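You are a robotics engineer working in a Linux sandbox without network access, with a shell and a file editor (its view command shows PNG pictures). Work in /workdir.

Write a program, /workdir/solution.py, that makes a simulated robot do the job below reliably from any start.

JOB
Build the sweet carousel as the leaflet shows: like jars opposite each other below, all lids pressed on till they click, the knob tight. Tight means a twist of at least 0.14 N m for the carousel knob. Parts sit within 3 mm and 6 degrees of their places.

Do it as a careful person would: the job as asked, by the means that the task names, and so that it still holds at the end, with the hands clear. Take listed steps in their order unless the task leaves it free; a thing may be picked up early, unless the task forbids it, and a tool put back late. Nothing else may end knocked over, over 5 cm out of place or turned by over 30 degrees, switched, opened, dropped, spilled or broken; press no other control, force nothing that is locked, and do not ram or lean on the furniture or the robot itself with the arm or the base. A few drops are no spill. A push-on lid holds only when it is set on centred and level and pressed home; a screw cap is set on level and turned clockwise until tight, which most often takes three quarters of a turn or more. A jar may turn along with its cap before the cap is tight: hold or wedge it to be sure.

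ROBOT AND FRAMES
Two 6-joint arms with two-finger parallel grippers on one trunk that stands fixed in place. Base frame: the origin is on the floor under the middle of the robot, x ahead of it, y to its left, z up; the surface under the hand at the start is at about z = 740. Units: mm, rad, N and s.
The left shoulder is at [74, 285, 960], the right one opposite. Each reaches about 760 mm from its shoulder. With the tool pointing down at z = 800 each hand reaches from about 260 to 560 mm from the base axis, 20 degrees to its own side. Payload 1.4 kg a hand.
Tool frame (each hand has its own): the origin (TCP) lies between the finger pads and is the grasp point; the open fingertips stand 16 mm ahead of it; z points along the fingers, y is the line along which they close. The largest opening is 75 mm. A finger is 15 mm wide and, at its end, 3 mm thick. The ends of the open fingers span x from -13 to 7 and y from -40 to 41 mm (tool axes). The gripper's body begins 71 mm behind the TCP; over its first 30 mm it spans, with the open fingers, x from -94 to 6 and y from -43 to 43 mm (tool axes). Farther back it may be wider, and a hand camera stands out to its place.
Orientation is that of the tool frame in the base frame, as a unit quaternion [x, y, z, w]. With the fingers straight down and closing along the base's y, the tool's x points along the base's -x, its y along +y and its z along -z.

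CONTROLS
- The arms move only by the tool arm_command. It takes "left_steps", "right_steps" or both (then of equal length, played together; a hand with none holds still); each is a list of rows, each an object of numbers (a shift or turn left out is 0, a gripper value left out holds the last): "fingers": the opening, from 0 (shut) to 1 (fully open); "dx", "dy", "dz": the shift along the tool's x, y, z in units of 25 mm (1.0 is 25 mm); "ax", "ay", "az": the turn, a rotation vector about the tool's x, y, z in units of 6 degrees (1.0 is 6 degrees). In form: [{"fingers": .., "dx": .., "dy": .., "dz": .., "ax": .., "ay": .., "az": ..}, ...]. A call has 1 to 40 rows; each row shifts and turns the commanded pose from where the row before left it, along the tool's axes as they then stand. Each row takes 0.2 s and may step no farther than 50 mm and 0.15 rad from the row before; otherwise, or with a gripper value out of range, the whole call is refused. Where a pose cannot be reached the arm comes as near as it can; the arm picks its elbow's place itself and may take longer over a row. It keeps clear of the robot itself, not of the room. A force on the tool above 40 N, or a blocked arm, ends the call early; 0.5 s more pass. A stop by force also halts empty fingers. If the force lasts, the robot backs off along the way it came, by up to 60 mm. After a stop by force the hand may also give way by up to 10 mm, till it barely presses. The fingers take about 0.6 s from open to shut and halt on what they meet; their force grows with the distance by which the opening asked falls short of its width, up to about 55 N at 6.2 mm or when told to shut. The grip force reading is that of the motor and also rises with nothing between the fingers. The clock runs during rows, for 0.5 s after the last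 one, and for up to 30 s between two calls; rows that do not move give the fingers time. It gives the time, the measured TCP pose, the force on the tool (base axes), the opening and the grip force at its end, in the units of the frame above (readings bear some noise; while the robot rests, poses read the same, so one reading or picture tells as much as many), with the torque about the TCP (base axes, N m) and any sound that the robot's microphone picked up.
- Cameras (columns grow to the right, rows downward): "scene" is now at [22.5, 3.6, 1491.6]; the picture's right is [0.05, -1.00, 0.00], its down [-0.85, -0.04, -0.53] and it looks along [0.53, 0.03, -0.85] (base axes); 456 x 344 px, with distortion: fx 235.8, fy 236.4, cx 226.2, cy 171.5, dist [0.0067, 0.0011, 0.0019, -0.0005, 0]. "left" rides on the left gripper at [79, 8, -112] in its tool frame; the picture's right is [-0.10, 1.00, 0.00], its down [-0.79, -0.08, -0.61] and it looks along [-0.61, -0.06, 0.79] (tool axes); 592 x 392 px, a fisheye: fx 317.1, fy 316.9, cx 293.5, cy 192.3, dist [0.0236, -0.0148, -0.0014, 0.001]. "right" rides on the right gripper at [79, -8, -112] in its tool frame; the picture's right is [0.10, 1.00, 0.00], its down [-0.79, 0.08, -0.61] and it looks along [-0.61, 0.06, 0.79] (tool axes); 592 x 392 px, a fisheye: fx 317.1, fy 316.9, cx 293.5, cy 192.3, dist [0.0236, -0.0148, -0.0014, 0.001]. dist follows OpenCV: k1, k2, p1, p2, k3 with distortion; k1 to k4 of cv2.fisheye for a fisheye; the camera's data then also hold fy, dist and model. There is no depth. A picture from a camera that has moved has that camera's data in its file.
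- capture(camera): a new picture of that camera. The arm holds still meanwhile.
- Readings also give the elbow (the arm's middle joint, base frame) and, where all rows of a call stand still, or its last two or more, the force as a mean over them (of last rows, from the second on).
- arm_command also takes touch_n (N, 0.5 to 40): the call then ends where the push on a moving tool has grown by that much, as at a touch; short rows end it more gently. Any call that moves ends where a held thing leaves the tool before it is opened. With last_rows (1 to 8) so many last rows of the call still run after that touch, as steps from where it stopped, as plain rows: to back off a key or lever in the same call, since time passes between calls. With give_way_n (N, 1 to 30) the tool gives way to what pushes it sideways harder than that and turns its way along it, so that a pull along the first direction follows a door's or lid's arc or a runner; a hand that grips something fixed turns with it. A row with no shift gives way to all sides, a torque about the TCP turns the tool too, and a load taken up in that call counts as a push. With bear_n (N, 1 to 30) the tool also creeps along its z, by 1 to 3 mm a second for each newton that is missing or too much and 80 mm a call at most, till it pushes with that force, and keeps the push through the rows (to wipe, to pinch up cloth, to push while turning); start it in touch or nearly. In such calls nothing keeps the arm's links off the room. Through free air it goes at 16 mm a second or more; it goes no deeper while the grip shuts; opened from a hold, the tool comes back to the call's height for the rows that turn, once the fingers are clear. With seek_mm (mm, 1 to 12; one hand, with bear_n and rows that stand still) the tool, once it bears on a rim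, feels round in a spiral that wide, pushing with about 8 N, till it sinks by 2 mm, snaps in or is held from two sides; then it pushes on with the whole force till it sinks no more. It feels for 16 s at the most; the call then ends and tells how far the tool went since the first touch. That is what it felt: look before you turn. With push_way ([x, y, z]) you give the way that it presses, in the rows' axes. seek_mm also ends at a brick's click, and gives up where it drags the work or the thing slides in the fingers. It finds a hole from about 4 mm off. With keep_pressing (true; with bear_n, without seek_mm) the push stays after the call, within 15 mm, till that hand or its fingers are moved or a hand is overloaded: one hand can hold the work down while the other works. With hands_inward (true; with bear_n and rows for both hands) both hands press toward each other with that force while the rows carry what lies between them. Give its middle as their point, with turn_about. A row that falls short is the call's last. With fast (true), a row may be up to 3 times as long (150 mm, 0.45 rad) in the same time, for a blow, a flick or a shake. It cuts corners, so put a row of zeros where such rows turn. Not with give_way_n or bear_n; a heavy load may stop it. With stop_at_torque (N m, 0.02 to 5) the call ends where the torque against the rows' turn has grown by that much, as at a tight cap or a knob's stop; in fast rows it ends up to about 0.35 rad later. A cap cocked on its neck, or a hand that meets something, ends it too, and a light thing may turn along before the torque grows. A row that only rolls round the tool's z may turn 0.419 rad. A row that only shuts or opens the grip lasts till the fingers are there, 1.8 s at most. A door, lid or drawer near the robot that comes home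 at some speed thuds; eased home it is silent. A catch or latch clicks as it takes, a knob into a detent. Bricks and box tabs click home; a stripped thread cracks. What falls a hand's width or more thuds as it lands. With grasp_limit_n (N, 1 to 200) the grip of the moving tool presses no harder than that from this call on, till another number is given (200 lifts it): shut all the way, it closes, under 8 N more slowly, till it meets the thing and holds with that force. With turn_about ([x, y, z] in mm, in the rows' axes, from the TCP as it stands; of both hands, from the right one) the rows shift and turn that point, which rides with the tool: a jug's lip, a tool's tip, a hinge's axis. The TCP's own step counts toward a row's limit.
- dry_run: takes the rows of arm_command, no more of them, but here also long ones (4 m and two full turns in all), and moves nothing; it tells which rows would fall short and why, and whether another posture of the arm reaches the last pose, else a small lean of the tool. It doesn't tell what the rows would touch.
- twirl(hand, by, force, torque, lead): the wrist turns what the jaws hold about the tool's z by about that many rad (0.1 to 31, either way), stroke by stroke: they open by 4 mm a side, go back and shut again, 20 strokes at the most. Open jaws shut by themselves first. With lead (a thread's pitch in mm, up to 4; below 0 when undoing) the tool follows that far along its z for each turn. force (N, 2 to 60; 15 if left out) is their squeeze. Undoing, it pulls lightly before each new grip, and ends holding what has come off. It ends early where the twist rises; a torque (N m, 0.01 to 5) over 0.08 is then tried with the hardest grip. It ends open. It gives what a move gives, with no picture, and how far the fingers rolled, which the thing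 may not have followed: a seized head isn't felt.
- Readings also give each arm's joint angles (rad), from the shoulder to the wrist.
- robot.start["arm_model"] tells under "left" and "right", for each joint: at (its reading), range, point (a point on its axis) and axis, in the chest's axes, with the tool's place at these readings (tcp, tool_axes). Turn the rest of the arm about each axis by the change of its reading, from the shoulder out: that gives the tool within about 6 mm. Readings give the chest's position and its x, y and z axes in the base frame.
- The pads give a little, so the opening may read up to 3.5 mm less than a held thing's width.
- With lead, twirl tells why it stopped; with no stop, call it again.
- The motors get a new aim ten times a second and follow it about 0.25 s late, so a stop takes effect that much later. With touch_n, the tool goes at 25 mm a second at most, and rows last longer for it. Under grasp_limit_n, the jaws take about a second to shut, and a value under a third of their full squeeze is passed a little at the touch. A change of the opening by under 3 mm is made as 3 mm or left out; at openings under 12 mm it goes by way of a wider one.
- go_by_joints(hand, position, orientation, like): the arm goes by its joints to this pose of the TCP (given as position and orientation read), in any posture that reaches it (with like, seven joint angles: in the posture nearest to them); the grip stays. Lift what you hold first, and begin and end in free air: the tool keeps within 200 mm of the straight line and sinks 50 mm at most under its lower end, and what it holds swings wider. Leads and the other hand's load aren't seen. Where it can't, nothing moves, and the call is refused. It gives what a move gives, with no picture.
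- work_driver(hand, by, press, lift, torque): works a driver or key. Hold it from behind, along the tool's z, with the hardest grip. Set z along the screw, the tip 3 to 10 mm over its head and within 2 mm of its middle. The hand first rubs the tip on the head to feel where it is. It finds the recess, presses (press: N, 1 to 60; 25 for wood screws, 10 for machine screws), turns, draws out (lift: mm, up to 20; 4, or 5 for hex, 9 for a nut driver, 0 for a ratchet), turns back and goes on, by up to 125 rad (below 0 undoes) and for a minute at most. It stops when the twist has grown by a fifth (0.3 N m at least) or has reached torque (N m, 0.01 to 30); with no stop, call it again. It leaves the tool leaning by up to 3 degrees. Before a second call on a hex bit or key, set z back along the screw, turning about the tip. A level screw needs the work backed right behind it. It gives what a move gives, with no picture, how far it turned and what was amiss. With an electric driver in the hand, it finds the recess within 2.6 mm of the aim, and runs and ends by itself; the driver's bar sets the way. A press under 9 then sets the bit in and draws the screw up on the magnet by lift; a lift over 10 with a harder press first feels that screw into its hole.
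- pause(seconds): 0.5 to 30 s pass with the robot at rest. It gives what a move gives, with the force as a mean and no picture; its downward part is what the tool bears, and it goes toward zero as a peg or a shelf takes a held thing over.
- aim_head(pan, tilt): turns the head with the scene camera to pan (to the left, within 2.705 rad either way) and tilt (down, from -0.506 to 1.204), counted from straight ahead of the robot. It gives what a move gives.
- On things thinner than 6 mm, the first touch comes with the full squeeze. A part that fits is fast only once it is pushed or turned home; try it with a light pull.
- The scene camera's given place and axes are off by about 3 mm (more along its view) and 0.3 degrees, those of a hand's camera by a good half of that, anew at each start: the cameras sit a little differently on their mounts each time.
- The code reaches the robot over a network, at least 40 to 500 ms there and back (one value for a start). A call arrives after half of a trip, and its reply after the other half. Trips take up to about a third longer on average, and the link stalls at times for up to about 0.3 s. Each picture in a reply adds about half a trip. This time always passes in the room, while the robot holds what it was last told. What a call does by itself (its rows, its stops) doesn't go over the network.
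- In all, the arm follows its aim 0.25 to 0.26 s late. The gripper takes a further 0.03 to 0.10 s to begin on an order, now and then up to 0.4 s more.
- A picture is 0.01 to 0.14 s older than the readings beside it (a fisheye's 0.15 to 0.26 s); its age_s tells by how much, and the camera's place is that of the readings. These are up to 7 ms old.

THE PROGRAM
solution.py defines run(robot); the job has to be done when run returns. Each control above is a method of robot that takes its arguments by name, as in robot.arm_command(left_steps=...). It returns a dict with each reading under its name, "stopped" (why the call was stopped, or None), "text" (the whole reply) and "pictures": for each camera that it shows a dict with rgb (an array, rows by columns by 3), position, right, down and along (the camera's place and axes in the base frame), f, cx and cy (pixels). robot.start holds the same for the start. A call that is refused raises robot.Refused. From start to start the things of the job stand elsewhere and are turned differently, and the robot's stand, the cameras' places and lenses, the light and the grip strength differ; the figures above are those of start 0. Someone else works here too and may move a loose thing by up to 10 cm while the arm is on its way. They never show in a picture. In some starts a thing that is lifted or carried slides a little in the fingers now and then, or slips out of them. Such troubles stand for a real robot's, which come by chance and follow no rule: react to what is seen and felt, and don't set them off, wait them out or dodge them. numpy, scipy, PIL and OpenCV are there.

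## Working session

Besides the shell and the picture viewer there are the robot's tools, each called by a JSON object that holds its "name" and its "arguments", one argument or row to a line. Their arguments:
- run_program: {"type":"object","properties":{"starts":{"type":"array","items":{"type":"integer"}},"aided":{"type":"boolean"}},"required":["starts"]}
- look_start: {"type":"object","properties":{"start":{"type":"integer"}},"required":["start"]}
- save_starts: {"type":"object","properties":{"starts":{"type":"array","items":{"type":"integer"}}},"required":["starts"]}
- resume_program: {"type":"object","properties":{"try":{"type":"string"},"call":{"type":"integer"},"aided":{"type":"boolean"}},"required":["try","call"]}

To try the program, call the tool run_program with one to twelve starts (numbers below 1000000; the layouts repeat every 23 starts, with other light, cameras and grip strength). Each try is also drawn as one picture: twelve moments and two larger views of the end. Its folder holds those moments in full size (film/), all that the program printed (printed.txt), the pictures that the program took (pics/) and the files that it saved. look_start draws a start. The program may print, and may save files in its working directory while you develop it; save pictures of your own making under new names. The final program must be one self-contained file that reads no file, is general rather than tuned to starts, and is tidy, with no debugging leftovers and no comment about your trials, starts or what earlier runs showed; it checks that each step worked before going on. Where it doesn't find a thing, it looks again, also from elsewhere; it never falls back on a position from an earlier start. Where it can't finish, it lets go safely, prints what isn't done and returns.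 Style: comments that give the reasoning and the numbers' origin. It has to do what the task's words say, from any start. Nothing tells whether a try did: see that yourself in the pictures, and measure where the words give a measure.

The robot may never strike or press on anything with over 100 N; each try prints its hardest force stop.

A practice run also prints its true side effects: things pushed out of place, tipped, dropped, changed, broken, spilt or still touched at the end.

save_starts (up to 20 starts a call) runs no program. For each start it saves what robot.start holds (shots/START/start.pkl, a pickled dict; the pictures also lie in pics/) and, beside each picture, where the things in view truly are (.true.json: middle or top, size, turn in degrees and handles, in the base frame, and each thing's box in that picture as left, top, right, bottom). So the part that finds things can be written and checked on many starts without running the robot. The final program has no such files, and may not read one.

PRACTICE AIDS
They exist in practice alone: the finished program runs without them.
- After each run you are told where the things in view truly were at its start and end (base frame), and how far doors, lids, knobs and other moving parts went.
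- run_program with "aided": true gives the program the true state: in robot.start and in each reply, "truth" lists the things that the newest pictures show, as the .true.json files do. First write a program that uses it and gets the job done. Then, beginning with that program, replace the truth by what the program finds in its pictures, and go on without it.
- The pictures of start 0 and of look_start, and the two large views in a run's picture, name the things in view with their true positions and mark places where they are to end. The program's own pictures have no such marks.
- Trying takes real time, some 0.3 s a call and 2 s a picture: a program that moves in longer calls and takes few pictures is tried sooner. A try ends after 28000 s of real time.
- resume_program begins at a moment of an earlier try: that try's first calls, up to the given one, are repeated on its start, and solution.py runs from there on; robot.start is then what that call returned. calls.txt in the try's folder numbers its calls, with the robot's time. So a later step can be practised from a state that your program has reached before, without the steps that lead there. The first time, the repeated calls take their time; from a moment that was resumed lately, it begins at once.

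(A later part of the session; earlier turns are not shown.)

```bash
cd /workdir && cat src/h_job.py
```

```text
# ---------------------------------------------------------------- the job

# How far the hand may lean. Tipped backward, it lifts its camera over the robot's plate, for parts that stand by it.
EASY_LEANS = np.array([32, 38, 44, 50, 53, 56]) * DEG
LEANS = np.r_[EASY_LEANS, np.array([25, 60, 15, 64, 68, 0, -15]) * DEG, STRETCH]
LIDS = ("white lid", "blue lid")
HEMMED_IN = 2.5         # the strain of a pick with about 5 mm to spare
# Heights above the foot's underside: the top of the threaded stud, and the spindle's shoulder below it.
STUD_TOP, SHOULDER = 221.0, 208.0
# The knob rests 4 mm down on the stud and is tight with its underside about on the shoulder.
KNOB_REST, KNOB_PITCH = STUD_TOP - 4, 1.25
POCKET_FLOOR, POCKET_DEPTH = 3.0, 7.0
LID_DEPTH = 7.6         # how far a lid comes down over its jar: 7 mm when set on, 8.3 when pressed home
TIPS_APART = 14.0       # the opening for pressing with both fingertips


class Job(Hands):
    def fitted(self, *names):
        return [part for name in names for part in self.world.named(name) if part.fitted]

    def facing(self, arm, tier, place):
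        """The turn of a tier that brings this place on it to the side nearest the arm."""
        return wrap(bearing(shoulder(arm.hand) - tier.place()) - bearing(place - tier.place()))

    def far_round(self, arm, tier, place):
        """A cost for working far round a tier, where the spindle and the jars get between the camera and the place."""
        return (self.facing(arm, tier, place) / (100 * DEG)) ** 4

    @staticmethod
    def bother(angle):
        """What turning a tier by this angle costs, on the scale of the planner's strain."""
        return 1 + .4 * abs(angle) if angle else 0

    # -- from the table into a seat

    def settings(self, arm, part, seats):
        """For each lean, the best (cost, seat, turn of its tier) for this arm to set such a part into."""
        options = {lean: [] for lean in LEANS}
        tier, ways = seats[0].tier(), [(seats, 0)]
        if tier:
            seat = min(seats, key=lambda seat: abs(self.facing(arm, tier, seat.place())))
            if abs(self.facing(arm, tier, seat.place())) > 20 * DEG:
                ways.append(([seat], self.facing(arm, tier, seat.place())))
        for some, angle in ways:
            with (tier or part).turned(angle):
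                planner = self.planner(arm)
                for seat, lean in itertools.product(some, LEANS):
                    strain = planner.setting(part, usual_hold(part.kind, lean), seat)[0]
                    strain += self.far_round(arm, tier, seat.place()) if tier else 0
                    options[lean].append((strain + self.bother(angle), seat, angle))
        return {lean: cheapest(options[lean]) for lean in LEANS}

    def plans(self, parts, seats):
        """Ways to get on with these like parts, each a cost and an action with its arguments."""
        picks, sets = {}, {}
        for arm in self.arms:
            planner = self.planner(arm)
            for lean, setting in self.settings(arm, parts[0], seats).items():
                # At a middling lean the hand's camera sees both the sides and the tops of things.
                unease = ((lean - 38 * DEG) / (35 * DEG)) ** 2
                picks[arm, lean] = cheapest((planner.pick(part, lean)[0] + unease + part.grudge(arm, lean), part)
                                            for part in parts)
                sets[arm, lean] = setting[0] + unease, *setting[1:]
        for (arm, lean), (cost, part) in picks.items():
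            more, seat, angle = sets[arm, lean]
            action = (self.turn_tier, seat.tier(), angle) if angle else (self.bring, arm, part, lean, seat)
            yield cost + more, *action
        # A part that no single hold can bring to its seat is first stood where a better hold can be had.
        giver = min(picks, key=lambda key: picks[key][0])
        taker = min((key for key in sets if 0 < key[1] <= 50 * DEG), key=lambda key: sets[key][0])
        yield picks[giver][0] + sets[taker][0] + 2.5, self.hand_on, picks[giver][1], *giver, *taker

    def advance(self, seats):
        """Does the next thing toward fitting one more part. seats lists, for each kind, the seats that it may take."""
        self.find(seats)
        for part in self.world.parts:
            if part.fallen() and part.origin:
                # A closer look may show that it hasn't fallen after all.
                return self.find([part.name])
            if part.fallen():
                return self.stand_up(part) if part.lies() else self.lay_down(part)
        if any(self.make_room(part) for part in self.movable() if part.name not in seats):
            return
        waiting = [part for name in seats for part in self.world.named(name) if not part.fitted]
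        # A part that sits badly blocks its seat, so it is set anew first.
        waiting = [part for part in waiting if part.seat] or waiting
        kinds = {part.name: [other for other in waiting if other.name == part.name] for part in waiting}
        cost, action, *arguments = cheapest(plan for name in kinds for plan in self.plans(kinds[name], seats[name]))
        if cost < np.inf:
            action(*arguments)
        elif not self.clear_way(waiting[0]):
            self.peek(self.nearest_arms(waiting[0].place())[0], waiting[0].place())
            raise Trouble(f"no arm can bring the {waiting[0].name} to its place")

    def movable(self):
        """The parts that may be stood elsewhere on the table for a while; four attempts are the most for each."""
        return [part for part in self.world.on_table() if part.kind.grip and not part.fallen() and part.moves < 4]

    def easiest_pick(self, part, *until, gone=()):
        """The least strain of taking a part, with the heading, the arm and the lean for it."""
        return cheapest((*planner.pick(part, lean, gone=gone), planner.arm, lean)
                        for planner in (self.planner(arm, *until) for arm in self.arms) for lean in LEANS)

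    def make_room(self, part):
        """Moves a part that is wanted later, if the growing carousel would hem it in. True if something was moved."""
        later = [self.planner(arm, part.name) for arm in self.nearest_arms(part.place())]
        if any(planner.pick(part, lean)[0] < HEMMED_IN for lean in LEANS for planner in later):
            return False
        now, later = self.easiest_pick(part)[0], self.easiest_pick(part, part.name)[0]
        return self.move_aside(part) if now + 1 < later else later == np.inf and self.clear_way(part)

    def clear_way(self, part):
        """Moves the neighbour that is most in the way of taking a part, if it is the neighbours that prevent it."""
        others = [other for other in self.movable() if other is not part]
        strain, heading, arm, lean = self.easiest_pick(part, gone=others)
        if strain + 1 >= self.easiest_pick(part)[0]:
            return False
        return self.unblock(arm, grasp_pose(part.place(), part.kind, heading, lean), part.kind, others)

    def unblock(self, arm, T, kind, others):
        """Moves the one of these parts that is most in the way of the hand at T."""
        hand = as_blobs(np.vstack(arm.balls(T, open_width(kind))))
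        other = min(others, key=lambda other: gaps(hand, np.array(part_blobs(other, other.pose()))).min())
        return self.move_aside(other, hand[hand[:, 2] - hand[:, 5] < CLUTTER_TOP + 10])

    def move_aside(self, part, shunned=()):
        strain, _, arm, lean = self.easiest_pick(part)
        if strain < np.inf:
            self.hand_on(part, arm, lean, self.nearest_arms(self.world.named("foot")[0].place())[0], 38 * DEG, shunned)
        return strain < np.inf

    def hand_on(self, part, arm, lean, taker, its_lean, shunned=()):
        part.moves += 1
        seat = self.free_spot(arm, part, usual_hold(part.kind, lean), 0.0, taker, its_lean, shunned)
        if seat is None:
            part.attempts.append((arm, lean))
            raise Trouble(f"there is no free spot for the {part.name}")
        self.bring(arm, part, lean, seat)

    def bring(self, arm, part, lean, seat):
        part.attempts.append((arm, lean))
        heading = self.planner(arm).pick(part, lean)[1]
        # A tier is heavy for its narrow hub. At full stretch the pads meet a part short of its middle, where a hard
        # grip would squeeze it away.
        force = 200 if part.kind.pockets else 15 if lean == STRETCH else 35
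        if self.take(arm, part, lambda: grasp_pose(part.place(), part.kind, heading, lean), force):
            self.deliver(arm, part, seat)

    def deliver(self, arm, part, seat):
        arm.last_lid = part if part.name in LIDS and seat.host else None
        for tries_left in (2, 1, 0):
            try:
                self.lower(arm, seat)
                if part.name == "knob" and seat.host:
                    self.start_thread(arm, seat)
                break
            except Trouble as trouble:
                holds = self.still_holds(arm)
                # What slips out right over its seat has most likely dropped into it.
                if not holds and seat.host and apart(part.place(), seat.place()) < 5:
                    break
                if not holds or not tries_left:
                    raise
                print(f"Once more, as {trouble}.")
        self.let_go(arm, seat)
        if seat.host:
            self.confirm(arm, part)

    # -- standing up what has fallen over

    def side_grasps(self, part, gone=()):
        """The hand takes a lying part lengthwise, and stands it up by changing its own lean. The ways to do so, best
        first, each (cost, arm, lean with the part upright, tool pose in the part's frame, tip at letting go)."""
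        kind, lying, ways = part.kind, tilt(part.pose()), []
        # A squat jar tipped by 25 degrees falls onto its bottom; its limit is 42. The other parts must stand straight.
        most_tip = (25 if kind.glass else 4) * DEG
        # The camera must clear the table: see grasp_pose.
        most_lean = 60 * DEG + np.arcsin((kind.grip[2] - 30) / 156)
        leans, rolls = np.arange(-30, 61, 6) * DEG, np.arange(-30, 31, 15) * DEG
        for arm in self.arms:
            planner = self.planner(arm)
            for end, lean, roll in itertools.product((1, -1), leans, rolls):
                upright = lean + end * lying
                grasp = frame(R=turn(2, roll + np.pi * (end < 0))) @ invert(side_hold(kind, upright))
                T = part.pose() @ grasp
                cost = planner.strain([T, hovering(kind, T)], (open_width(kind), 0), touched=(part, "table"), gone=gone)
                if cost == np.inf or arm.lowest(T, open_width(kind)) < TABLE + 1:
                    continue
                cost += (roll / (25 * DEG)) ** 2 + part.grudge(arm, upright)
                tip = np.clip(upright - np.clip(upright, 0, most_lean), -most_tip, most_tip)
                if -40 * DEG < upright - tip < most_lean + DEG:
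                    unease = (tip / most_tip) ** 2 + (min(upright - tip, 0) / (25 * DEG)) ** 2
                    ways.append((cost + unease, arm, upright, grasp, tip))
                # Failing that, it is laid down again where the arm is more nimble.
                ways.append((cost + 15 + (lean / (40 * DEG) - .6) ** 2, arm, upright, grasp, end * lying))
        return sorted(ways, key=lambda way: way[0])

    def stand_up(self, part):
        hopeless = set()
        for _, arm, lean, grasp, tip in self.side_grasps(part):
            seat = (arm, lean, tip) not in hopeless and self.free_spot(arm, part, side_hold(part.kind, lean), tip)
            if seat:
                part.attempts.append((arm, lean))
                if self.take(arm, part, lambda: part.pose() @ grasp):
                    self.deliver(arm, part, seat)
                return
            hopeless.add((arm, lean, tip))
        others = self.movable()
        if not any(self.unblock(arm, part.pose() @ grasp, part.kind, others)
                   for _, arm, _, grasp, _ in self.side_grasps(part, others)[:5] if others):
            raise Trouble(f"no arm can pick the fallen {part.name} up")

    def lay_down(self, part):
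        """The wrist can't turn a part right over near the table, so one that stands on its head is first laid down.
        That leaves the hand tipped backward, the less so the more it leaned."""
        picks = [(self.planner(arm).pick(part, lean)[0] + part.grudge(arm, lean) - 3 * lean, arm, lean)
                 for arm in self.arms for lean in EASY_LEANS[2:]]
        for cost, arm, lean in sorted(picks, key=lambda pick: pick[0]):
            seat = cost < np.inf and self.free_spot(arm, part, usual_hold(part.kind, lean), 80 * DEG)
            if seat:
                return self.bring(arm, part, lean, seat)
        if not self.clear_way(part) and not self.move_aside(part):
            raise Trouble(f"no arm can pick the upturned {part.name} up")

    # -- turning a tier

    def turn_tier(self, tier, angle):
        """Turns a tier toward this angle by leading one of its jars round; a fingertip on the plate would slip."""

        def heading(arm, jar):
            # Halfway between the arm's own plane and facing the spindle.
            own = bearing(jar.place() - shoulder(arm.hand))
            return own + wrap(bearing(tier.place() - jar.place()) - own) / 2

        def at(arm, jar, lean, turned=0.0):
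            with tier.turned(turned):
                return grasp_pose(jar.place(), jar.kind, heading(arm, jar), lean)

        jars, options = [part for part in self.world.parts if part.parent is tier and part.fitted], [(np.inf,)]
        for arm in self.arms:
            worst = dict.fromkeys(itertools.product(jars, EASY_LEANS), 0)
            for share in np.linspace(0, 1, 6):
                with tier.turned(share * angle):
                    planner = self.planner(arm)
                    for jar, lean in worst:
                        T = at(arm, jar, lean)
                        strain = planner.strain([T, hovering(jar.kind, T)], open_width(jar.kind), touched=(jar, tier))
                        worst[jar, lean] = max(worst[jar, lean], strain + self.far_round(arm, tier, jar.place()))
                options += [(strain + 3 * (1 - share), arm, *how, share * angle)
                            for how, strain in worst.items() if share > .3]
        strain, *how = cheapest(options)
        if strain == np.inf:
            raise Trouble(f"no arm can turn the {tier.name}")
        arm, jar, lean, angle = how
        if not self.reach(arm, jar, partial(at, arm, jar, lean)):
            return
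        self.pinch(arm, jar, 15)
        hold = invert(arm.pose()) @ jar.pose()
        try:
            arm.follow([at(arm, jar, lean, u * angle) for u in pace(abs(angle) / .2)], free=False, rest=2)
        finally:
            before, after = (bearing(place - tier.place()) for place in (jar.place(), (arm.pose() @ hold)[:3, 3]))
            tier.spin_by(after - before, 0)
            self.world.jostle(jar, spun=15)
            arm.grip(open_width(jar.kind, 7))
            self.withdraw(arm, jar, tier)
        self.confirm(arm, jar)

    def learn_spin(self, arm, tier):
        if tier.spin_unknown():
            self.world.look("scene")
        for aside in (0, .6, -.6):
            if tier.spin_unknown():
                self.peek(arm, tier.place(), 280, 45 * DEG, aside)
        if tier.spin_unknown():
            raise Trouble(f"can't see how the {tier.name} is turned")

    # -- pressing a lid home

    def pressing_pose(self, arm, lid, lean, height=0):
        top = apply(lid.pose(), [0, 0, lid.kind.height])
        return fingertip_pose(top + height * UP, bearing(top - shoulder(arm.hand)), lean)

    def pressings(self, lid):
        """Ways to press a lid, each (cost, turn of its tier, arm, lean, lid). An upright, near hand pushes hardest."""
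        tier = lid.seat.tier()
        for arm in self.arms:
            facing = self.facing(arm, tier, lid.place())
            for angle in (0, facing) if abs(facing) > 15 * DEG else (0,):
                with tier.turned(angle):
                    planner = self.planner(arm)
                    poses = {lean: [self.pressing_pose(arm, lid, lean, height) for height in (-5, 25)]
                             for lean in np.arange(5, 41, 5) * DEG}
                for lean, (low, high) in poses.items():
                    # Lids click at up to 18 N. Off to the side, the push also turns the tier.
                    weak = max(0, 23 + 3 * lid.failures - arm.strength(low)) / 3
                    aside = ((facing - angle) / (55 * DEG / (1 + lid.failures))) ** 4
                    strain = planner.strain([low, high], TIPS_APART, touched=lid.chain()[:2])
                    yield strain + weak + aside + self.bother(angle), angle, arm, lean, lid

    def press(self, arm, lean, lid):
        self.travel(arm, self.pressing_pose(arm, lid, lean, 25), TIPS_APART)
        self.world.belief.loosen(lid, play(1, 1, 1.5))
        self.confirm(arm, lid)
        self.travel(arm, self.pressing_pose(arm, lid, lean, 25), TIPS_APART)
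        touch, force, arm.last_lid = self.pressing_pose(arm, lid, lean), 6, lid
        try:
            # A light push first tips the tier as far as it goes. Each harder one starts from where the arm's links
            # have given way to.
            down = arm.eased(lambda u: shifted(touch, 25 * (1 - u) * UP), 12)
            arm.follow(down + [touch] * 3, free=False, push=[0] * len(down) + [2, 4, force])
            touch = arm.pose()
            for more in np.unique(np.minimum([17, 21, 25, 29], arm.strength(touch))):
                arm.follow([shifted(touch, (arm.pose() - touch)[2, 3] * UP)] * 4, free=False,
                           push=np.linspace(force, more, 5)[1:], rest=2)
                force = more
                if lid.clicked:
                    break
            arm.follow([touch] * 5, free=False, push=np.linspace(force, 0, 6)[1:], rest=0)
        except Trouble as trouble:
            print(f"Pressing ended early, as {trouble}.")
        self.world.jostle(lid, spun=15)
        self.withdraw(arm, *lid.chain()[:2])
        self.world.belief.loosen(lid, play(1, 1, 1.5))
        self.confirm(arm, lid)
        lid.fast = lid.clicked
        if not lid.fast:
            lid.failures += 1
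            # After two presses without a click it is lifted off and set on anew.
            lid.fitted = lid.failures % 2 == 1
            raise Trouble(f"the {lid.name} did not click at {force:.0f} N")

    # -- screwing the knob on
    # The hand can't point straight down at that height, so it leans and swings about the spindle instead of rolling.

    def start_thread(self, arm, seat):
        """Turns the knob a little while it is still held, so that its thread bites before the fingers open."""
        planner, hold, heading = self.planner(arm), arm.held.local, heading_of(arm.pose())

        def at(angle):
            return tool_for(hold, seat.place() - 4 * UP, heading - angle)

        angle = next((angle for angle in np.arange(60, 20, -10) * DEG
                      if planner.strain([at(angle)], arm.opening, touched=(seat.host,)) < 2), 20 * DEG)
        arm.follow([at(u * angle) for u in pace(angle / .09)], free=False)

    def swings(self, knob):
        """Ways to work the knob, each (cost, arm, lean, how far the hand can swing to either side)."""
        for arm in self.arms:
            planner, own = self.planner(arm), bearing(knob.place() - shoulder(arm.hand))
            for lean, span in itertools.product(np.arange(30, 61, 6) * DEG, np.arange(20, 61, 10) * DEG):
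                poses = [grasp_pose(knob.place(), knob.kind, own + u * span, lean) for u in (1, -1, 0)]
                yield planner.strain(poses, open_width(knob.kind, 6), touched=knob.chain()) + 2 / span, arm, lean, span

    def screw(self):
        """Step: turns the knob clockwise, stroke by stroke, till the pads slip on it."""
        if not self.stack("knob", KNOB_REST):
            return False
        world, knob = self.world, self.fitted("knob")[0]
        if knob.fast:
            return True
        cost, arm, lean, span = cheapest(self.swings(knob))
        if cost == np.inf:
            raise Trouble("no arm can turn the knob")
        own, opening = bearing(knob.place() - shoulder(arm.hand)), open_width(knob.kind, 6)
        sink = KNOB_PITCH * span / np.pi

        def at(angle, height=0):
            return grasp_pose(knob.place() + height * UP, knob.kind, own + angle, lean)

        self.travel(arm, shifted(at(span, 25), -15 * ray(own + span)), opening)
        world.look(arm.hand)
        arm.move(at(span))
        firm = 0
        try:
            # Half as many strokes again as the thread's length calls for.
            for stroke in range(int(1.5 * (KNOB_REST - SHOULDER) / sink) + 4):
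                self.pinch(arm, knob, 45)
                # The stroke ends before it has slowed down, as the twist in the pads relaxes within a second.
                poses = [at(span * (1 - 2 * u), -1 - sink * u) for u in pace(2 * span / .13)[:-3]]
                reply = arm.follow(poses, free=False, rest=0)
                # Turning freely, the joints' friction reads as up to 0.1 N m; at 45 N the pads slip at about 0.3.
                firm = firm + 1 if reply[arm.hand + "_moment"][2] > .22 else 0
                knob.local[2, 3] = max(SHOULDER + .5, knob.local[2, 3] - sink * (firm == 0))
                world.belief.loosen(knob, play(0, .5))
                # After the last stroke the hand swings back only halfway, where it has most room to leave.
                back = span if firm == 2 else 2 * span
                arm.follow([at(u * back - span) for u in pace(back / .145)], opening)
                if firm == 2:
                    break
                if stroke % 6 == 5:
                    world.look(arm.hand)
        finally:
            arm.grip(opening)
            self.withdraw(arm, knob)
        knob.seat = knob.seat._replace(spot=np.array([0, 0, SHOULDER + 1]))
        world.belief.loosen(knob, play(.5, 2.5, 1.5))
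        world.jostle(self.fitted("small tier")[0], spun=15)
        if firm < 2:
            raise Trouble("the knob turns without getting tight")
        self.confirm(arm, knob)
        knob.fast = True
        return True

    # -- the steps: each call does one more thing, and tells whether the step is complete

    def stack(self, name, height):
        """Step: threads a part onto the spindle, to rest with its underside at this height."""
        if not self.fitted(name):
            self.find(["foot"])
            catches = tuple(edge - height for edge in (STUD_TOP, SHOULDER) if edge > height)
            # The holes are up to 0.4 mm wider than the spindle, which lets a tier lean by a few degrees.
            loose = play(.5, .6, 2.5) if KINDS[name].pockets else play(.3, .4, .7)
            self.advance({name: [Seat(self.world.named("foot")[0], np.array([0, 0, height]), catches, loose)]})
        return bool(self.fitted(name))

    def fill(self, tier_name, *names):
        """Step: stands jars in a tier's pockets. With two kinds, those alike go opposite each other."""
        tier = self.fitted(tier_name)[0]
        pockets = [Seat(tier, np.r_[place, POCKET_FLOOR], (POCKET_DEPTH,), play(.7, .4, .7))
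                   for place in tier.kind.pockets]
        filled = {i: jar.name for i, pocket in enumerate(pockets) for jar in self.fitted(*names)
                  if np.array_equal(jar.seat.spot, pocket.spot)}
        if len(filled) < len(pockets):
            self.learn_spin(self.nearest_arms(tier.place())[0], tier)
            self.advance({name: [pocket for i, pocket in enumerate(pockets) if i not in filled
                                 and all((other == name) == ((i - k) % len(names) == 0) for k, other in filled.items())]
                          for name in names if len(self.fitted(name)) < KINDS[name].count})
        return len(filled) == len(pockets)

    def cap(self, name, *jar_names):
        """Step: sets a lid on each jar and presses it till it clicks. The tier is turned only when nothing is handy."""
        jars, lids = self.fitted(*jar_names), self.fitted(name)
        bare = [jar for jar in jars if not any(lid.parent is jar for lid in lids)]
        if not bare and all(lid.fast for lid in lids):
            return True
        tier = jars[0].parent
        self.learn_spin(self.nearest_arms(tier.place())[0], tier)
        ways = [way for lid in lids if not lid.fast for way in self.pressings(lid)]
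        cost, angle, *how = cheapest(ways + [(1e9, 0)])
        if how and not angle:
            self.press(*how)
        elif bare:
            self.advance({name: [Seat(jar, (jar.kind.height - LID_DEPTH) * UP, (LID_DEPTH,), play(.3, .7, 1))
                                 for jar in bare]})
        elif how:
            self.turn_tier(tier, angle)
        else:
            raise Trouble(f"no arm can press the {name}")
        return False

    def persist(self, steps):
        """Works on the first of these steps that isn't complete, till all are. So a mishap to an earlier step is
        mended too. When the same trouble comes for the third time, the table is looked over afresh; at the sixth time
        it gives up."""
        troubles, times = [], 0
        for _ in range(60):
            try:
                self.empty_hands()
                if times == 3:
                    times = 0
                    self.look_afresh()
                if all(step(*arguments) for _, step, *arguments in steps):
                    return
            except (Trouble, self.robot.Refused) as trouble:
                troubles.append(str(trouble))
                times = troubles.count(str(trouble))
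                if times == 6:
                    raise Trouble(trouble)
                print(f"Trying again, as {trouble}.")
        raise Trouble("it does not get on")

    def finish(self):
        """Leaves nothing in the fingers, at the third attempt if need be, and both arms clear of the table."""
        for action, *arguments in 3 * [(self.empty_hands,)] + [(self.park, arm) for arm in self.arms]:
            try:
                action(*arguments)
            except (Trouble, self.robot.Refused) as trouble:
                print(f"While clearing the hands: {trouble}.")

    def steps(self):
        """The leaflet's steps; the foot already stands on the table. Each part rests on the one before it."""
        return [("the washer", self.stack, "washer", 35),
                ("the large tier", self.stack, "large tier", 43),
                ("the large jars", self.fill, "large tier", "grape jar", "lemon jar"),
                ("the white lids", self.cap, "white lid", "grape jar", "lemon jar"),
                ("the sleeve", self.stack, "sleeve", 73),
                ("the small tier", self.stack, "small tier", 148),
                ("the knob", self.screw),
                ("the mint jars", self.fill, "small tier", "mint jar"),
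                ("the blue lids", self.cap, "blue lid", "mint jar")]


def run(robot):
    job = Job(robot)
    steps, done = job.steps(), 0
    try:
        job.survey()
        for done, (what, *_) in enumerate(steps):
            job.persist(steps[:done + 1])
            print(f"Done: {what}.")
    except Exception as trouble:
        # Whatever has gone wrong, it is said what is left, and the hands are cleared.
        print(f"Giving up, as {trouble}. Not done: {', '.join(what for what, *_ in steps[done:])}.")
    finally:
        job.finish()
```

```bash
cd /workdir && cat src/a_base.py src/b_parts.py
```

```text
"""Builds the sweet carousel in the order of its leaflet.

The arms' readings are several millimetres and degrees off, while the holes leave well under a millimetre of play.
So one Kalman filter holds the errors of both arms and all cameras together with the pose of every part, and each
picture refines it through the parts' edges. Every step is planned from that filter and checked in a new picture.
Units are mm, rad and N; a pose is a 4x4 matrix in the base frame.
"""
import itertools
import re
from collections import namedtuple
from contextlib import contextmanager, suppress
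from functools import partial
from typing import NamedTuple

import cv2
import numpy as np
from scipy.spatial import ConvexHull
from scipy.spatial.transform import Rotation

TABLE = 740.0
UP = np.array([0.0, 0.0, 1.0])
DEG = np.pi / 180


class Trouble(Exception):
    """A step did not work; the text says what was seen or felt."""


# ---------------------------------------------------------------- geometry

def turn(axis, angle):
    """Rotation matrix about the x (0), y (1) or z (2) axis."""
    c, s = np.cos(angle), np.sin(angle)
    i, j = (axis + 1) % 3, (axis + 2) % 3
    R = np.eye(3)
    R[i, i], R[i, j], R[j, i], R[j, j] = c, -s, s, c
    return R


def frame(p=(0, 0, 0), R=None):
    T = np.eye(4)
    T[:3, 3] = p
    if R is not None:
        T[:3, :3] = R
    return T


def invert(T):
    return frame(-T[:3, 3] @ T[:3, :3], T[:3, :3].T)


def apply(T, points):
    return np.asarray(points, float) @ T[:3, :3].T + T[:3, 3]


def nudge(step):
    """The pose change for three shifts followed by a rotation vector."""
    return frame(step[:3], cv2.Rodrigues(np.array(step[3:], float))[0])


def rotvec(R):
    return Rotation.from_matrix(R).as_rotvec()


def adjoint(T):
    """Takes a small motion in the axes of T to the same motion about the base origin."""
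    A = np.zeros((6, 6))
    A[:3, :3] = A[3:, 3:] = T[:3, :3]
    A[:3, 3:] = np.cross(T[:3, 3], T[:3, :3].T).T
    return A


def shifted(T, by):
    return frame(T[:3, 3] + by, T[:3, :3])


def level(T):
    """T turned by the least angle that stands its z axis upright."""
    axis = np.cross(T[:3, 2], UP)
    return frame(T[:3, 3], nudge(np.r_[0, 0, 0, unit(axis) * tilt(T)])[:3, :3] @ T[:3, :3])


def tilt(T):
    return np.arccos(np.clip(T[2, 2], -1, 1))


def unit(v):
    return v / (np.linalg.norm(v, axis=-1, keepdims=True) + 1e-12)


def ray(angle):
    """Level unit vectors at these bearings."""
    return np.stack([np.cos(angle), np.sin(angle), np.zeros_like(angle, dtype=float)], -1)


def bearing(v):
    return np.arctan2(v[..., 1], v[..., 0])


def apart(a, b):
    return np.hypot(a[..., 0] - b[..., 0], a[..., 1] - b[..., 1])


def wrap(angle, period=2 * np.pi):
    return (angle + period / 2) % period - period / 2


def cheapest(options):
    """Of tuples that begin with a cost, the one with the least."""
    return min(options, key=lambda option: option[0])


def attitude(heading, lean):
    """Tool axes with the fingers closing level, tipped from straight down by lean toward the bearing heading."""
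    return turn(2, heading) @ turn(1, np.pi - lean)


# ---------------------------------------------------------------- kinematics
# The link lengths and joint ranges are those of robot.start["arm_model"]; the left arm mirrors the right one.

SIDE = {"left": -1, "right": 1}
UPPER_ARM, FOREARM, ELBOW_OFFSET, WRIST = 263.9, 244.7, 60.0, 71.8
FLANGE_TO_TCP = np.array([43.9, 0.0, 168.5])
Q_LOW = np.array([-2.58, -1.535, 0.035, -1.535, 0.035, -2.059])
Q_HIGH = np.array([3.02, 2.059, 3.054, 1.535, 3.106, 2.059])
# The front left top corner of the plate that carries the arms, measured in pictures and with dry runs.
PLATE = np.array([155.0, 445.0, 850.0])


def shoulder(hand):
    return np.array([60.0, -300.0 * SIDE[hand], 960.0])


def forward(hand, q):
    """The tool pose, and a point on each joint's axis with the direction of that axis."""
    m = SIDE[hand]
    R1 = turn(2, m * q[0])
    R2, R3, R4 = (R1 @ turn(1, a) for a in np.cumsum(q[1:4]))
    R5 = R4 @ turn(0, m * (q[4] - np.pi / 2))
    R6 = R5 @ turn(2, m * q[5])
    points = np.cumsum([shoulder(hand), 20.2 * R1[:, 0], UPPER_ARM * R2[:, 2],
                        R3 @ [-ELBOW_OFFSET, 0, FOREARM], WRIST * R4[:, 2], np.zeros(3)], 0)
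    axes = np.array([m * UP, R1[:, 1], R1[:, 1], R1[:, 1], m * R4[:, 0], m * R5[:, 2]])
    return frame(points[5] + R6 @ FLANGE_TO_TCP, R6), points, axes


def inverse(hand, T):
    """Joint angles with the elbow up; beyond the arm's length they give the stretched arm."""
    m = SIDE[hand]
    w = apply(T, -FLANGE_TO_TCP) - shoulder(hand)
    A = turn(2, -bearing(w)) @ T[:3, :3]
    pitch = np.arctan2(A[0, 2], A[2, 2]) % (2 * np.pi)
    r = np.hypot(w[0], w[1]) - 20.2 - WRIST * np.sin(pitch)
    z = w[2] - WRIST * np.cos(pitch)
    a, b = UPPER_ARM, np.hypot(ELBOW_OFFSET, FOREARM)
    bend = np.arccos(np.clip((r * r + z * z - a * a - b * b) / (2 * a * b), -1, 1))
    q2 = np.arctan2(r, z) - np.arctan2(b * np.sin(bend), a + b * np.cos(bend))
    q3 = bend + np.arctan2(ELBOW_OFFSET, FOREARM)
    return np.array([m * bearing(w), q2, q3, pitch - q2 - q3,
                     np.pi / 2 - m * np.arcsin(np.clip(A[1, 2], -1, 1)), m * np.arctan2(A[1, 0], A[1, 1])])


def joint_motions(points, axes):
    """How each joint moves the tool, as a motion about the base origin."""
    return np.vstack([np.cross(points, axes).T, axes.T])


def joint_torques(points, axes, at, force):
    """Torques (N m) that a force at a point puts on the joints."""
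    return (np.cross(at - points, force) * axes).sum(1) / 1000


# ---------------------------------------------------------------- the parts of the kit
# Sizes were measured in close pictures. A part's own frame has its origin in the middle of its underside.

# An edge is a circle (or the pair of side lines of a cylinder) across which a mix of the colour channels falls.
MIXES = dict(light=(1 / 3, 1 / 3, 1 / 3), dark=(-1 / 3, -1 / 3, -1 / 3), red=(1, -1, 0), shade=(1, 0, 0),
             yellow=(.5, .5, -1), green=(-.5, 1, -.5), purple=(0, -1, 1), blue=(-1, 0, 1), brass=(.2, .6, -1.1),
             either=(0, 0, 0))
Edge = namedtuple("Edge", "form mix radius z z_top middle", defaults=(0.0, (0.0, 0.0)))


class Kind(NamedTuple):
    count: int
    solids: list            # cylinders (radius, bottom, top), from the bottom up
    edges: list             # the first three serve to find it
    grip: tuple             # the radius where it is taken, and the fingertips' usual and greatest height
    patch: tuple            # radius and height of a spot that shows its colour
    tint: tuple             # that spot's hues (degrees), least saturation and brightness range, against the table top
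    weight: float
    pockets: tuple = ()     # their places on a tier
    toppled: tuple = ()     # the tilt at which it comes to lie if it falls over, give or take (degrees)
    glass: tuple = ()       # a jar's faint edges

    @property
    def radius(self):
        return self.solids[0][0]

    @property
    def height(self):
        return self.solids[-1][2]


def tier(radius, hub_top, pockets, circle, pocket_radius, grip_height, weight):
    places = [circle * ray(2 * np.pi * i / pockets)[:2] for i in range(pockets)]
    edges = [Edge("top", "red", radius, 10), Edge("bottom", "red", radius, 0), Edge("hole", "shade", 5.1, hub_top)]
    edges += [Edge("hole", "shade", pocket_radius, 9.4, middle=place) for place in places]
    return Kind(1, [(radius, 0, 10), (13, 10, hub_top)], edges, (13, grip_height, hub_top - 12), (30, 10),
                (335, 375, .4, .6, 3), weight, places)


def jar(count, mix, hues, radius, height, label, weight):
    edges = [Edge("low", mix, radius, label[0]), Edge("high", mix, radius, label[1]),
             Edge("sides", mix, radius, *label)]
    glass = [Edge("bottom", "either", radius - 1, 0), Edge("sides", "either", radius - 8, height - 10, height),
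             Edge("top", "either", radius - 8, height)]
    return Kind(count, [(radius, 0, height - 11), (radius - 6, height - 11, height)], edges,
                (radius, .45 * height, height - 22), (radius, np.mean(label)), (*hues, .2, .3, 3.5), weight,
                toppled=(90, 1), glass=glass)


def disc(mix, radius, height):
    return [Edge("top", mix, radius, height), Edge("bottom", mix, radius, 0), Edge("sides", mix, radius, 0, height)]


# In the order of the leaflet.
KINDS = {
    "foot": Kind(1, [(75, 0, 10), (13, 10, 35), (5, 35, 221)],
                 [Edge("top", "dark", 73.95, 8.4), Edge("bottom", "dark", 73.95, 0),
                  Edge("sides", "either", 5, 120, 205), Edge("sides", "either", 4, 207, 221)],
                 None, (50, 10), (0, 360, 0, .2, .95), 0),
    "washer": Kind(1, [(16, 0, 8)],
                   disc("light", 15.9, 8) + [Edge("crease", "light", 16.1, 8), Edge("hole", "light", 5.4, 8)],
                   (16, 1.5, 3), (11, 8), (0, 360, 0, 1.3, 9), 0.1),
    "large tier": tier(97.6, 30, 4, 64.0, 28.2, 13, 2.6),
    "grape jar": jar(2, "purple", (240, 290), 27, 69, (21.7, 40.7), 1.15),
    "lemon jar": jar(2, "yellow", (42, 75), 27, 69, (21.7, 40.7), 1.15),
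    "white lid": Kind(4, [(22, 0, 15)],
                      [Edge("top", "light", 21.35, 15), Edge("crease", "light", 21.9, 13.8),
                       Edge("bottom", "light", 22, 0), Edge("sides", "light", 22, 0, 14)],
                      (22, 3, 10), (0, 15), (0, 360, 0, 1.3, 9), 0.1),
    "sleeve": Kind(1, [(11, 0, 75)],
                   [Edge("rim", "light", 11, 75), Edge("hole", "light", 5.3, 75),
                    Edge("sides", "either", 11, 0, 75), Edge("bottom", "either", 11, 0), Edge("top", "either", 11, 75)],
                   (11, 45, 60), (8, 75), (0, 360, 0, .8, 9), 0.5, toppled=(90, 1)),
    "small tier": tier(81.8, 60, 3, 53.1, 24.2, 30, 2.0),
    "knob": Kind(1, [(8.3, 0, 17), (13.5, 17, 32)],
                 [Edge("dome", "brass", 13.3, 28.7, 33.3), Edge("sides", "brass", 13.7, 17.5, 28),
                  Edge("bottom", "brass", 8.5, 0), Edge("sides", "brass", 8.7, 0, 14)],
                 (13.5, 15, 24), (5, 28), (25, 60, .4, .3, 4), 0.5, toppled=(80, 7)),
    "mint jar": jar(3, "green", (115, 170), 23, 57, (17.4, 32.7), 0.7),
    "blue lid": Kind(3, [(19, 0, 14.5)], disc("blue", 18.6, 14.4), (19, 3, 10), (0, 14.4), (205, 238, .35, .6, 5), 0.1),
}
# The knob is top-heavy, so after a tumble it may stand on its head. It is then taken for a part of another shape.
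UPTURNED = {
    "knob": KINDS["knob"]._replace(
        solids=[(13.5, 0, 15), (8.3, 15, 32)], grip=(13.5, 3, 8), patch=(13.3, 8),
        edges=[Edge("top", "brass", 8.6, 32), Edge("bottom", "brass", 13.5, 2.5),
               Edge("sides", "brass", 13.7, 2.5, 13.5), Edge("top", "brass", 13.9, 14.3),
               Edge("sides", "brass", 8.7, 23, 32), Edge("hole", "light", 4.4, 32)]),
}

Outline = namedtuple("Outline", "points along outward mix length edge")


def outline(edges, eye):
    """Points on these edges of a part that show from the place eye, all in the part's own frame."""
    pieces = []
    for index, edge in enumerate(edges):
        if edge.form == "sides":
            n = max(2, int((edge.z_top - edge.z) / 5))
            graze = np.arccos(min(1, edge.radius / (np.hypot(eye[0], eye[1]) + 1e-9)))
            out = np.repeat(ray(bearing(eye) + np.array([graze, -graze])), n, 0)
            points = edge.radius * out + np.outer(np.tile(np.linspace(edge.z, edge.z_top, n + 2)[1:-1], 2), UP)
            along, shows, length = 0 * out + UP, np.full(2 * n, graze > 1), (edge.z_top - edge.z) / (n + 1)
        else:
            n = int(np.clip(1.6 * edge.radius, 14, 90))
            out = ray(2 * np.pi * (np.arange(n) + .5) / n)
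            points = edge.radius * out + [*edge.middle, edge.z]
            along, length = np.cross(UP, out), 2 * np.pi * edge.radius / n
            view = unit(eye - points)
            side, face = (view * out).sum(1), view[:, 2]
            if edge.form == "dome":
                # The silhouette of a flattened half ball climbs its far side until the surface faces across the view.
                rise = np.arctan2(-side * (edge.z_top - edge.z), face * edge.radius)[:, None]
                points = edge.radius * np.cos(rise) * out + (edge.z + (edge.z_top - edge.z) * np.sin(rise)) * UP
            # A rim is a silhouette where just one of the two surfaces that meet in it faces the camera.
            shows, out = {"top": ((side * face < 0) & (abs(side) > .05), out + UP),
                          "bottom": ((side * face > 0) & (abs(side) > .12), out - UP),
                          "dome": ((side < -.1) & (face > .05), out + UP),
                          "crease": ((side > .2) & (face > .15), out),
                          "rim": (face > .25, out),
                          "hole": (face > .25, -out),
                          "low": (side > .2, 0 * out - UP),
                          "high": (side > .2, 0 * out + UP)}[edge.form]
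        k = shows.sum()
        pieces.append((points[shows], along[shows], out[shows], np.tile(np.float32(MIXES[edge.mix]), (k, 1)),
                       np.full(k, length), np.full(k, index)))
    return Outline(*map(np.concatenate, zip(*pieces)))


def moved(line, T):
    R = T[:3, :3]
    return line._replace(points=apply(T, line.points), along=line.along @ R.T, outward=line.outward @ R.T)


def tipped(kind, angle):
    """The pose of a part that touches the table, tipped toward x by this angle, in a frame under its coloured part."""
    depth = max(radius * abs(np.sin(angle)) - z * np.cos(angle) for radius, *ends in kind.solids for z in ends)
    return frame([-min(kind.patch[1], .75 * kind.height) * np.sin(angle), 0, depth], turn(1, angle))


def end_for_end(kind, T):
    """The pose of a lying part after half a turn on the table about its coloured part."""
    stance = tipped(kind, tilt(T))
    return T @ invert(stance) @ frame(R=turn(2, np.pi)) @ stance


# ---------------------------------------------------------------- what is believed, and how firmly

class Belief:
    """An error-state Kalman filter. Each owner holds its own best values and takes corrections through correct()."""

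    def __init__(self):
        self.cov = np.zeros((0, 0))
        self.owners = []

    def add(self, owner, spread):
        n, k = len(self.cov), len(spread)
        self.cov = np.pad(self.cov, (0, k))
        self.owners.append(owner)
        owner.states = slice(n, n + k)
        self.loosen(owner, spread)

    def loosen(self, owner, spread):
        self.cov[owner.states, owner.states] += np.diag(np.square(spread))

    def replace(self, states, mapping):
        """The errors of these states become the given linear mapping of all errors."""
        self.cov[states] = mapping @ self.cov
        self.cov[:, states] = self.cov @ mapping.T

    def learn(self, mapping, information, pull):
        """Takes in a measurement of mapping @ errors; pull is its information times the measured value."""
        spread = self.cov @ mapping.T
        gain = spread @ np.linalg.inv(np.eye(len(pull)) + information @ mapping @ spread)
        self.cov -= gain @ information @ spread.T
        self.cov = (self.cov + self.cov.T) / 2
        change = gain @ pull
        for owner in self.owners:
            owner.correct(change[owner.states])


class Node:
    """A frame that hangs on a parent (None: on the base frame), with six errors along and about its own axes."""

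    def __init__(self, belief, parent, local, spread):
        self.belief, self.parent, self.local = belief, parent, local
        belief.add(self, spread)

    def pose(self):
        return self.parent.pose() @ self.local if self.parent else self.local

    def place(self):
        return self.pose()[:3, 3]

    def motion(self):
        """How each error moves this frame, as a motion about the base origin."""
        J = self.parent.motion() if self.parent else np.zeros((6, len(self.belief.cov)))
        J[:, self.states] += adjoint(self.pose())
        return J

    def motion_against(self, other):
        """How each error moves this frame against another one, in this frame's axes."""
        return adjoint(invert(self.pose())) @ (self.motion() - (other.motion() if other else 0))

    def correct(self, change):
        self.local = self.local @ nudge(change)

    def hang(self, parent, pose, kept, spread):
        """Hangs the frame on a new parent at this pose. kept (6x6) says which of its errors remain."""
        mapping = kept @ self.motion_against(parent)
        self.parent, self.local = parent, invert(parent.pose()) @ pose if parent else pose
        self.belief.replace(self.states, mapping)
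        self.belief.loosen(self, spread)

    def reset(self, parent, local, spread):
        """Hangs the frame on a parent anew and forgets what was known of it."""
        self.hang(parent, parent.pose() @ local if parent else local, np.zeros((6, 6)), spread)


def play(across, up=0.0, tipped=0.0, spun=0.0):
    """The spread of a part's six errors, from mm and degrees."""
    return np.array([across, across, up, tipped * DEG, tipped * DEG, spun * DEG])


class Seat(namedtuple("Seat", "host spot catches play tip aside", defaults=(0.0, 0.0))):
    """A place for a part. spot: where its underside ends, in the frame of the host (None: on the table).
    catches: the heights above that at which it can catch on its way down. play: how loosely it sits there.
    tip: how far the part is still tipped away from the wrist when it is let go. aside: the heading wished for the
    hand, counted from the arm's own plane."""

    def place(self):
        return apply(self.host.pose(), self.spot) if self.host else np.array(self.spot)

    def tier(self):
        """The tier that the seat turns with, if any."""
        return self.host and next((part for part in self.host.chain() if part.kind.pockets), None)


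class Part(Node):
    def __init__(self, belief, name):
        super().__init__(belief, None, np.eye(4), np.zeros(6))
        self.name, self.kind = name, KINDS[name]
        self.sighting = None    # how it matched the newest picture; None if it was hidden there
        self.credit = 0         # recent pictures that showed it on the table, less those that did not
        self.origin = None      # its find (kind, camera, pose), till a second picture has shown it
        self.lost = False       # clearly missing from where it was believed to be
        self.way_round = 0.0    # for a lying part, the evidence that its top is at the end where it is believed to be
        self.seat = None        # where it was last let go
        self.fitted = False     # seen to sit properly in its seat on the carousel
        self.clicked = False    # a lid that was heard to click on its jar
        self.fast = False       # a lid that is pressed home, or the knob when it is tight
        self.attempts = []      # the arm and the lean of each attempt to bring it somewhere
        self.moves = 0          # attempts to stand it elsewhere on the table
        self.failures = 0       # attempts to make it fast that did not work

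    def chain(self):
        """This part and those that bear it, from the top down."""
        return [self] + (self.parent.chain() if isinstance(self.parent, Part) else [])

    def middle(self):
        return apply(self.pose(), [0, 0, self.kind.height / 2])

    def lies(self):
        return self.parent is None and tilt(self.local) > 45 * DEG

    def fallen(self):
        return not self.lost and (self.lies() or self.kind is UPTURNED.get(self.name))

    def table_play(self, across):
        """The spread of its errors after a shift on the table. The x axis of a lying part points down."""
        return np.array([0, 1, 1, DEG, 0, 0]) * across if self.lies() else play(across)

    def grudge(self, arm, lean):
        """A cost for taking it as before, so that an attempt that did not work is varied."""
        return sum(.4 + .4 * (lean == earlier) for taker, earlier in self.attempts if taker is arm)

    def settle(self, slack=0):
        """Expects the part in its seat again, as loosely as it sits there and by this slack more."""
        host, pose = self.seat.host, self.pose()
        spin = turn(2, bearing((invert(host.pose()) @ pose if host else pose)[:3, 0]))
        spot = self.seat.spot if host else [*pose[:2, 3], TABLE]
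        self.reset(host, frame(spot, spin), self.seat.play + slack)

    def spin_unknown(self):
        last = self.states.stop - 1
        return len(self.kind.pockets) > 0 and self.belief.cov[last, last] > (6 * DEG) ** 2

    def spin_by(self, angle, doubt):
        """The part has turned about its axis by this angle, give or take so many degrees."""
        kept = np.diag([1, 1, 1, 1, 1, 0]) @ adjoint(frame(R=turn(2, -angle)))
        self.hang(self.parent, self.pose() @ frame(R=turn(2, angle)), kept, play(0, spun=doubt))

    @contextmanager
    def turned(self, angle):
        """Imagines the part, and all that it carries, turned by this angle for a moment."""
        local = self.local
        self.local = local @ frame(R=turn(2, angle))
        try:
            yield
        finally:
            self.local = local
```

```bash
cd /workdir && ls; ls dev | head -120; ls -d runs/* 2>/dev/null | tail -5; cat tr.sh; cat dev/t8.py; cat dev/summ.py
```

```text
__pycache__
build.sh
crop2.py
crops.py
dev
lay.py
mont.py
pics
runs
shots
solution.py
src
start0
stats.py
tr.sh
up.py
v
alt.py
alt2.py
alt3.py
an1.py
an2.py
an3.py
an4.py
an5.py
an6.py
an7.py
ba.py
band.py
band2.py
band3.py
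ck.py
dim.py
drag.py
eas.py
easel.py
easel2.py
ecol.py
ed.py
eg.py
eh.py
ei.py
ej.py
ek.py
ev.py
first.py
kinfit.py
knob.py
lay.py
layouts.pkl
lev.py
lie.py
lying.py
mock.py
mock2.py
moved.py
offs.py
q.py
q2.py
r72.py
replay.py
replay0.py
resurvey.py
safe_047.py
same.py
scenes.pkl
src_039
src_043
src_045
src_048
src_050
src_051
src_052
src_pre_tidy
steady.py
steady2.py
summ.py
surv.py
t1.py
t10.py
t11.py
t12.py
t13.py
t14.py
t15.py
t16.py
t17.py
t18.py
t19.py
t2.py
t3.py
t4.py
t5.py
t6.py
t7.py
t8.py
t9.py
t_servo.py
tap.py
track.py
up1.py
up2.py
up3.py
vis0.py
whynot.py
wide.py
x1.py
x2.py
x3.py
xbase.py
xp.py
runs/053_start95
runs/053_start96
runs/053_start97
runs/053_start98
runs/053_start99
#!/bin/bash
# tr.sh run from to : compact trace
f=$(ls -d /workdir/runs/$1*)/trace.txt
awk -v a=${2:-0} -v b=${3:-9999} '{n=substr($1,2)+0} n>=a&&n<=b' $f | grep -v LAYOUT | grep -v 'look [a-z]*  n' | sed 's/  */ /g; s/\[ /[/g; s/ \]/]/g' | cut -c1-150
def main(robot): whole(robot)
import sys,glob,re,collections
for d in sorted(glob.glob(f'/workdir/runs/{sys.argv[1]}_*')):
    T=open(d+'/trace.txt').read().split('\n'); c=collections.Counter(); ev=[]; pushes=[]; last=None; offs=[]; tl=[]
    for l in T:
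        w=l.split()
        if len(w)<3: continue
        k=w[2]; c[k]+=1
        if k=='lose': ev.append(w[0][1:]+':'+re.sub(r'\s+',',',l.split('lose ')[1]).replace('[,','['))
        if k=='push' and int(w[3])>6: last=int(w[3])
        if k=='fitted' and last: pushes.append(last); last=None
        if k=='TEXT' and 'left the' not in l and 'snap' not in l: ev.append(w[0][1:]+' TEXT '+' '.join(w[3:12]))
    print(d[-7:],'wig',c['wiggle'],'handon',c['hand_on'],'turn',c['turn_tier'],'stand',c['stand_up'],'bring',c['bring'],'push',pushes,*ev[:9])
```

```bash
cd /workdir && grep -n "large tier" runs/053_start99/trace.txt | head -20; ./tr.sh 053_start99 60 130 | head -70; cat dev/wide.py; cat dev/replay.py | head -60
```

```text
30:[56 163s] LAYOUT [('large tier', [421.0, 496.0]), ('small tier', [314.0, 289.0]), ('foot', [504.0, 160.0]), ('blue lid', [340.0, -306.0]), ('blue lid', [316.0, -197.0]), ('blue lid', [308.0, 9.0]), ('grape jar', [533.0, -256.0]), ('grape jar', [459.0, -84.0]), ('lemon jar', [568.0, -157.0]), ('lemon jar', [445.0, 20.0]), ('mint jar', [557.0, 298.0]), ('mint jar', [391.0, -198.0]), ('mint jar', [596.0, 324.0]), ('white lid', [342.0, -67.0]), ('white lid', [539.0, 7.0]), ('white lid', [531.0, -344.0]), ('washer', [293.0, 139.0]), ('sleeve', [375.0, 104.0]), ('white lid', [626.0, -267.0])]
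84:[130 320s] PRINT Trying again, as the large tier doesn't sit in its place.
86:[132 328s] PRINT Trying again, as no arm can bring the large tier to its place.
88:[134 335s] PRINT Trying again, as no arm can bring the large tier to its place.
90:[136 342s] PRINT Trying again, as no arm can bring the large tier to its place.
138:[198 543s] PRINT Trying again, as no arm can bring the large tier to its place.
140:[200 551s] PRINT Trying again, as no arm can bring the large tier to its place.
142:[202 558s] PRINT GIVING UP no arm can bring the large tier to its place
[61 180s] look left ff0:0.0/1 n 2
[62 182s] reach left miss [-0.4 -1.7 -1.3] hd 14 down 53 q3 2.11 err[1.9 -1.6 0.5] t0
[66 189s] look left mj0:1.0/0 wl1:0.6/0 n 4
[66 189s] inspect [-2. 1.3 29.9] sd 0.00 tilt 0.4 err[3.1 -0.8 -0.6] t0 
[68 193s] lower [2.1 0.6 -0.1] hd -7 q3 2.53
[70 196s] hand_on ww0[293 139 740] left 32 left 50
[70 196s] bring left ww0[293 139 740] 32 seat[369 2 740]
[72 207s] look left ff0:0.6/0 bl1:0.0/0 n 11
[74 211s] look left ww0:0.6/0 ss0:0.5/0 n 6
[75 213s] reach left miss [-0.9 0.1 0.3] hd -14 down 32 q3 2.70 err[1.4 -0.7 0.] t0
[79 220s] look left lj1:0.6/0 ww0:0.8/0 n 11
[79 220s] inspect [-0.6 0.3 30.8] sd 0.00 tilt 0.2 err[1.3 -1.8 -0.2] t0 
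[81 224s] lower [2.1 0.1 -0.4] hd 22 q3 2.03
[83 227s] bring left ww0[371 2 740] 50 seat[504 160 775]
[85 234s] look left ff0:0.5/0 wl1:0.0/0 n 12
[87 236s] look left ff0:0.5/0 n 11
[88 238s] reach left miss [0.2 -0.7 -0.5] hd 7 down 50 q3 2.38 err[1. -1.2 0.] t0
[92 247s] look left ww0:0.7/0 n 4
[92 247s] inspect [-2.3 0.3 216.7] sd 0.78 tilt 0.2 err[1.9 -1.4 0.7] t0 err[2.3 -1.7 0.5] t0
[94 249s] look left ww0:0.6/0 n 4
[95 249s] inspect [-0.7 1.2 196.5] sd 0.91 tilt 0.1 err[1.4 -1.4 0.5] t0 err[2. -1.6 0.5] t0
[98 254s] in [0.6 -0.7 177.8]
[100 259s] wiggle [1.1 0.6 -5.4]
[100 259s] in [-0.9 0.7 165.6]
[101 262s] lower [1.2 -0.2 79.2] hd -0 q3 2.16
[106 269s] fitted ww0 [0.4 0.6 0.2] tilt 1.7 share 0.94 err[1.6 -1.3 0.2] t0
[106 269s] PRINT Done the washer
[106 269s] CHECKPOINT 1
[106 269s] bring left lt0[421 495 740] 56 seat[504 160 783]
[111 282s] reach left miss [-0. 2.2 -0.8] hd 0 down 56 q3 2.57 err[3.4 -0.2 0.] t0
[115 293s] look left lt0:0.7/0 n 2
[116 293s] look scene lt0:0.9/0 n 17
[116 293s] inspect [-0.3 -1.3 207.9] sd 0.44 tilt 0.4 err[0.7 -0.9 0.9] t0 err[2. -1.6 0.5] t0
[118 296s] look left lt0:0.7/0 n 3
[119 296s] look scene lt0:0.9/0 n 17
[119 296s] inspect [0.1 0.6 187.3] sd 0.39 tilt 0.3 err[1.1 -1. 0.3] t0 err[2.1 -1.7 0.5] t0
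[120 299s] in [0. 1. 170.1]
[121 300s] in [0.2 -1.3 159.8]
[122 306s] lower [8.3 -2.8 13.6] hd 0 q3 2.33
[125 310s] look left lt0:0.5/3 ff0:0.5/0 n 6
[127 314s] look left lt0:0.0/10 ff0:0.0/0 n 5
[128 314s] spin lt0 -6
[128 314s] look scene lt0:0.9/0*6 wl3:0.6/0*236 n 15
[130 320s] look left ff0:0.0/0 n 11
[130 320s] PRINT Trying again, as the large tier doesn't sit in its place.
# replays runs; tells when the carousel is believed to have shifted, and how far its believed place is from the truth
import sys
exec(open('/workdir/dev/replay.py').read())
World.look=_look
_match=World.match
def match(s,shot,part,line):
    base=part.chain()[-1]; was=base.place().copy(); _match(s,shot,part,line)
    if base.name=='foot' and apart(was,base.place())>2: builtins.print('  ',TAP.n,short(part),'fisheye'*shot.fisheye,'share %.2f'%part.sighting.share,'foot by',base.place()-was,tru(base))
World.match=match
print=lambda *a,**k:0 if str(a[0]).startswith('Done') else builtins.print('  ',TAP.n,*a)
checkpoint=lambda *a:0
for run in sys.argv[1:]:
    rep=Rep(run); TAP=Tap(rep)
    try: whole(TAP)
    except End as e: builtins.print('   diverged',e)
    builtins.print(run,rep.i,len(rep.L)-1,flush=True)
# usage: exec after setting RUN; gives Rep (a robot that feeds the logged replies) and the harness
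import glob,os,pickle
os.makedirs('/tmp/rep',exist_ok=True); os.chdir('/tmp/rep')
exec(compile(''.join(open(f).read() for f in sorted(glob.glob('/workdir/src/*.py'))+['/workdir/dev/tap.py','/workdir/dev/xp.py']),'sol','exec'))
class End(Exception): pass
class Rep:
    class Refused(Exception): pass
    def __init__(s,run,upto=10**9): s.L=pickle.load(open(glob.glob(f'/workdir/runs/{run}*/log.pkl')[0],'rb')); s.start=s.L[0][2]; s.i=0; s.upto=upto
    def __getattr__(s,name):
        def f(**k):
            s.i+=1
            if s.i>=len(s.L) or s.i>s.upto or s.L[s.i][0]!=name: raise End((s.i,name))
            return s.L[s.i][2]
        return f
```

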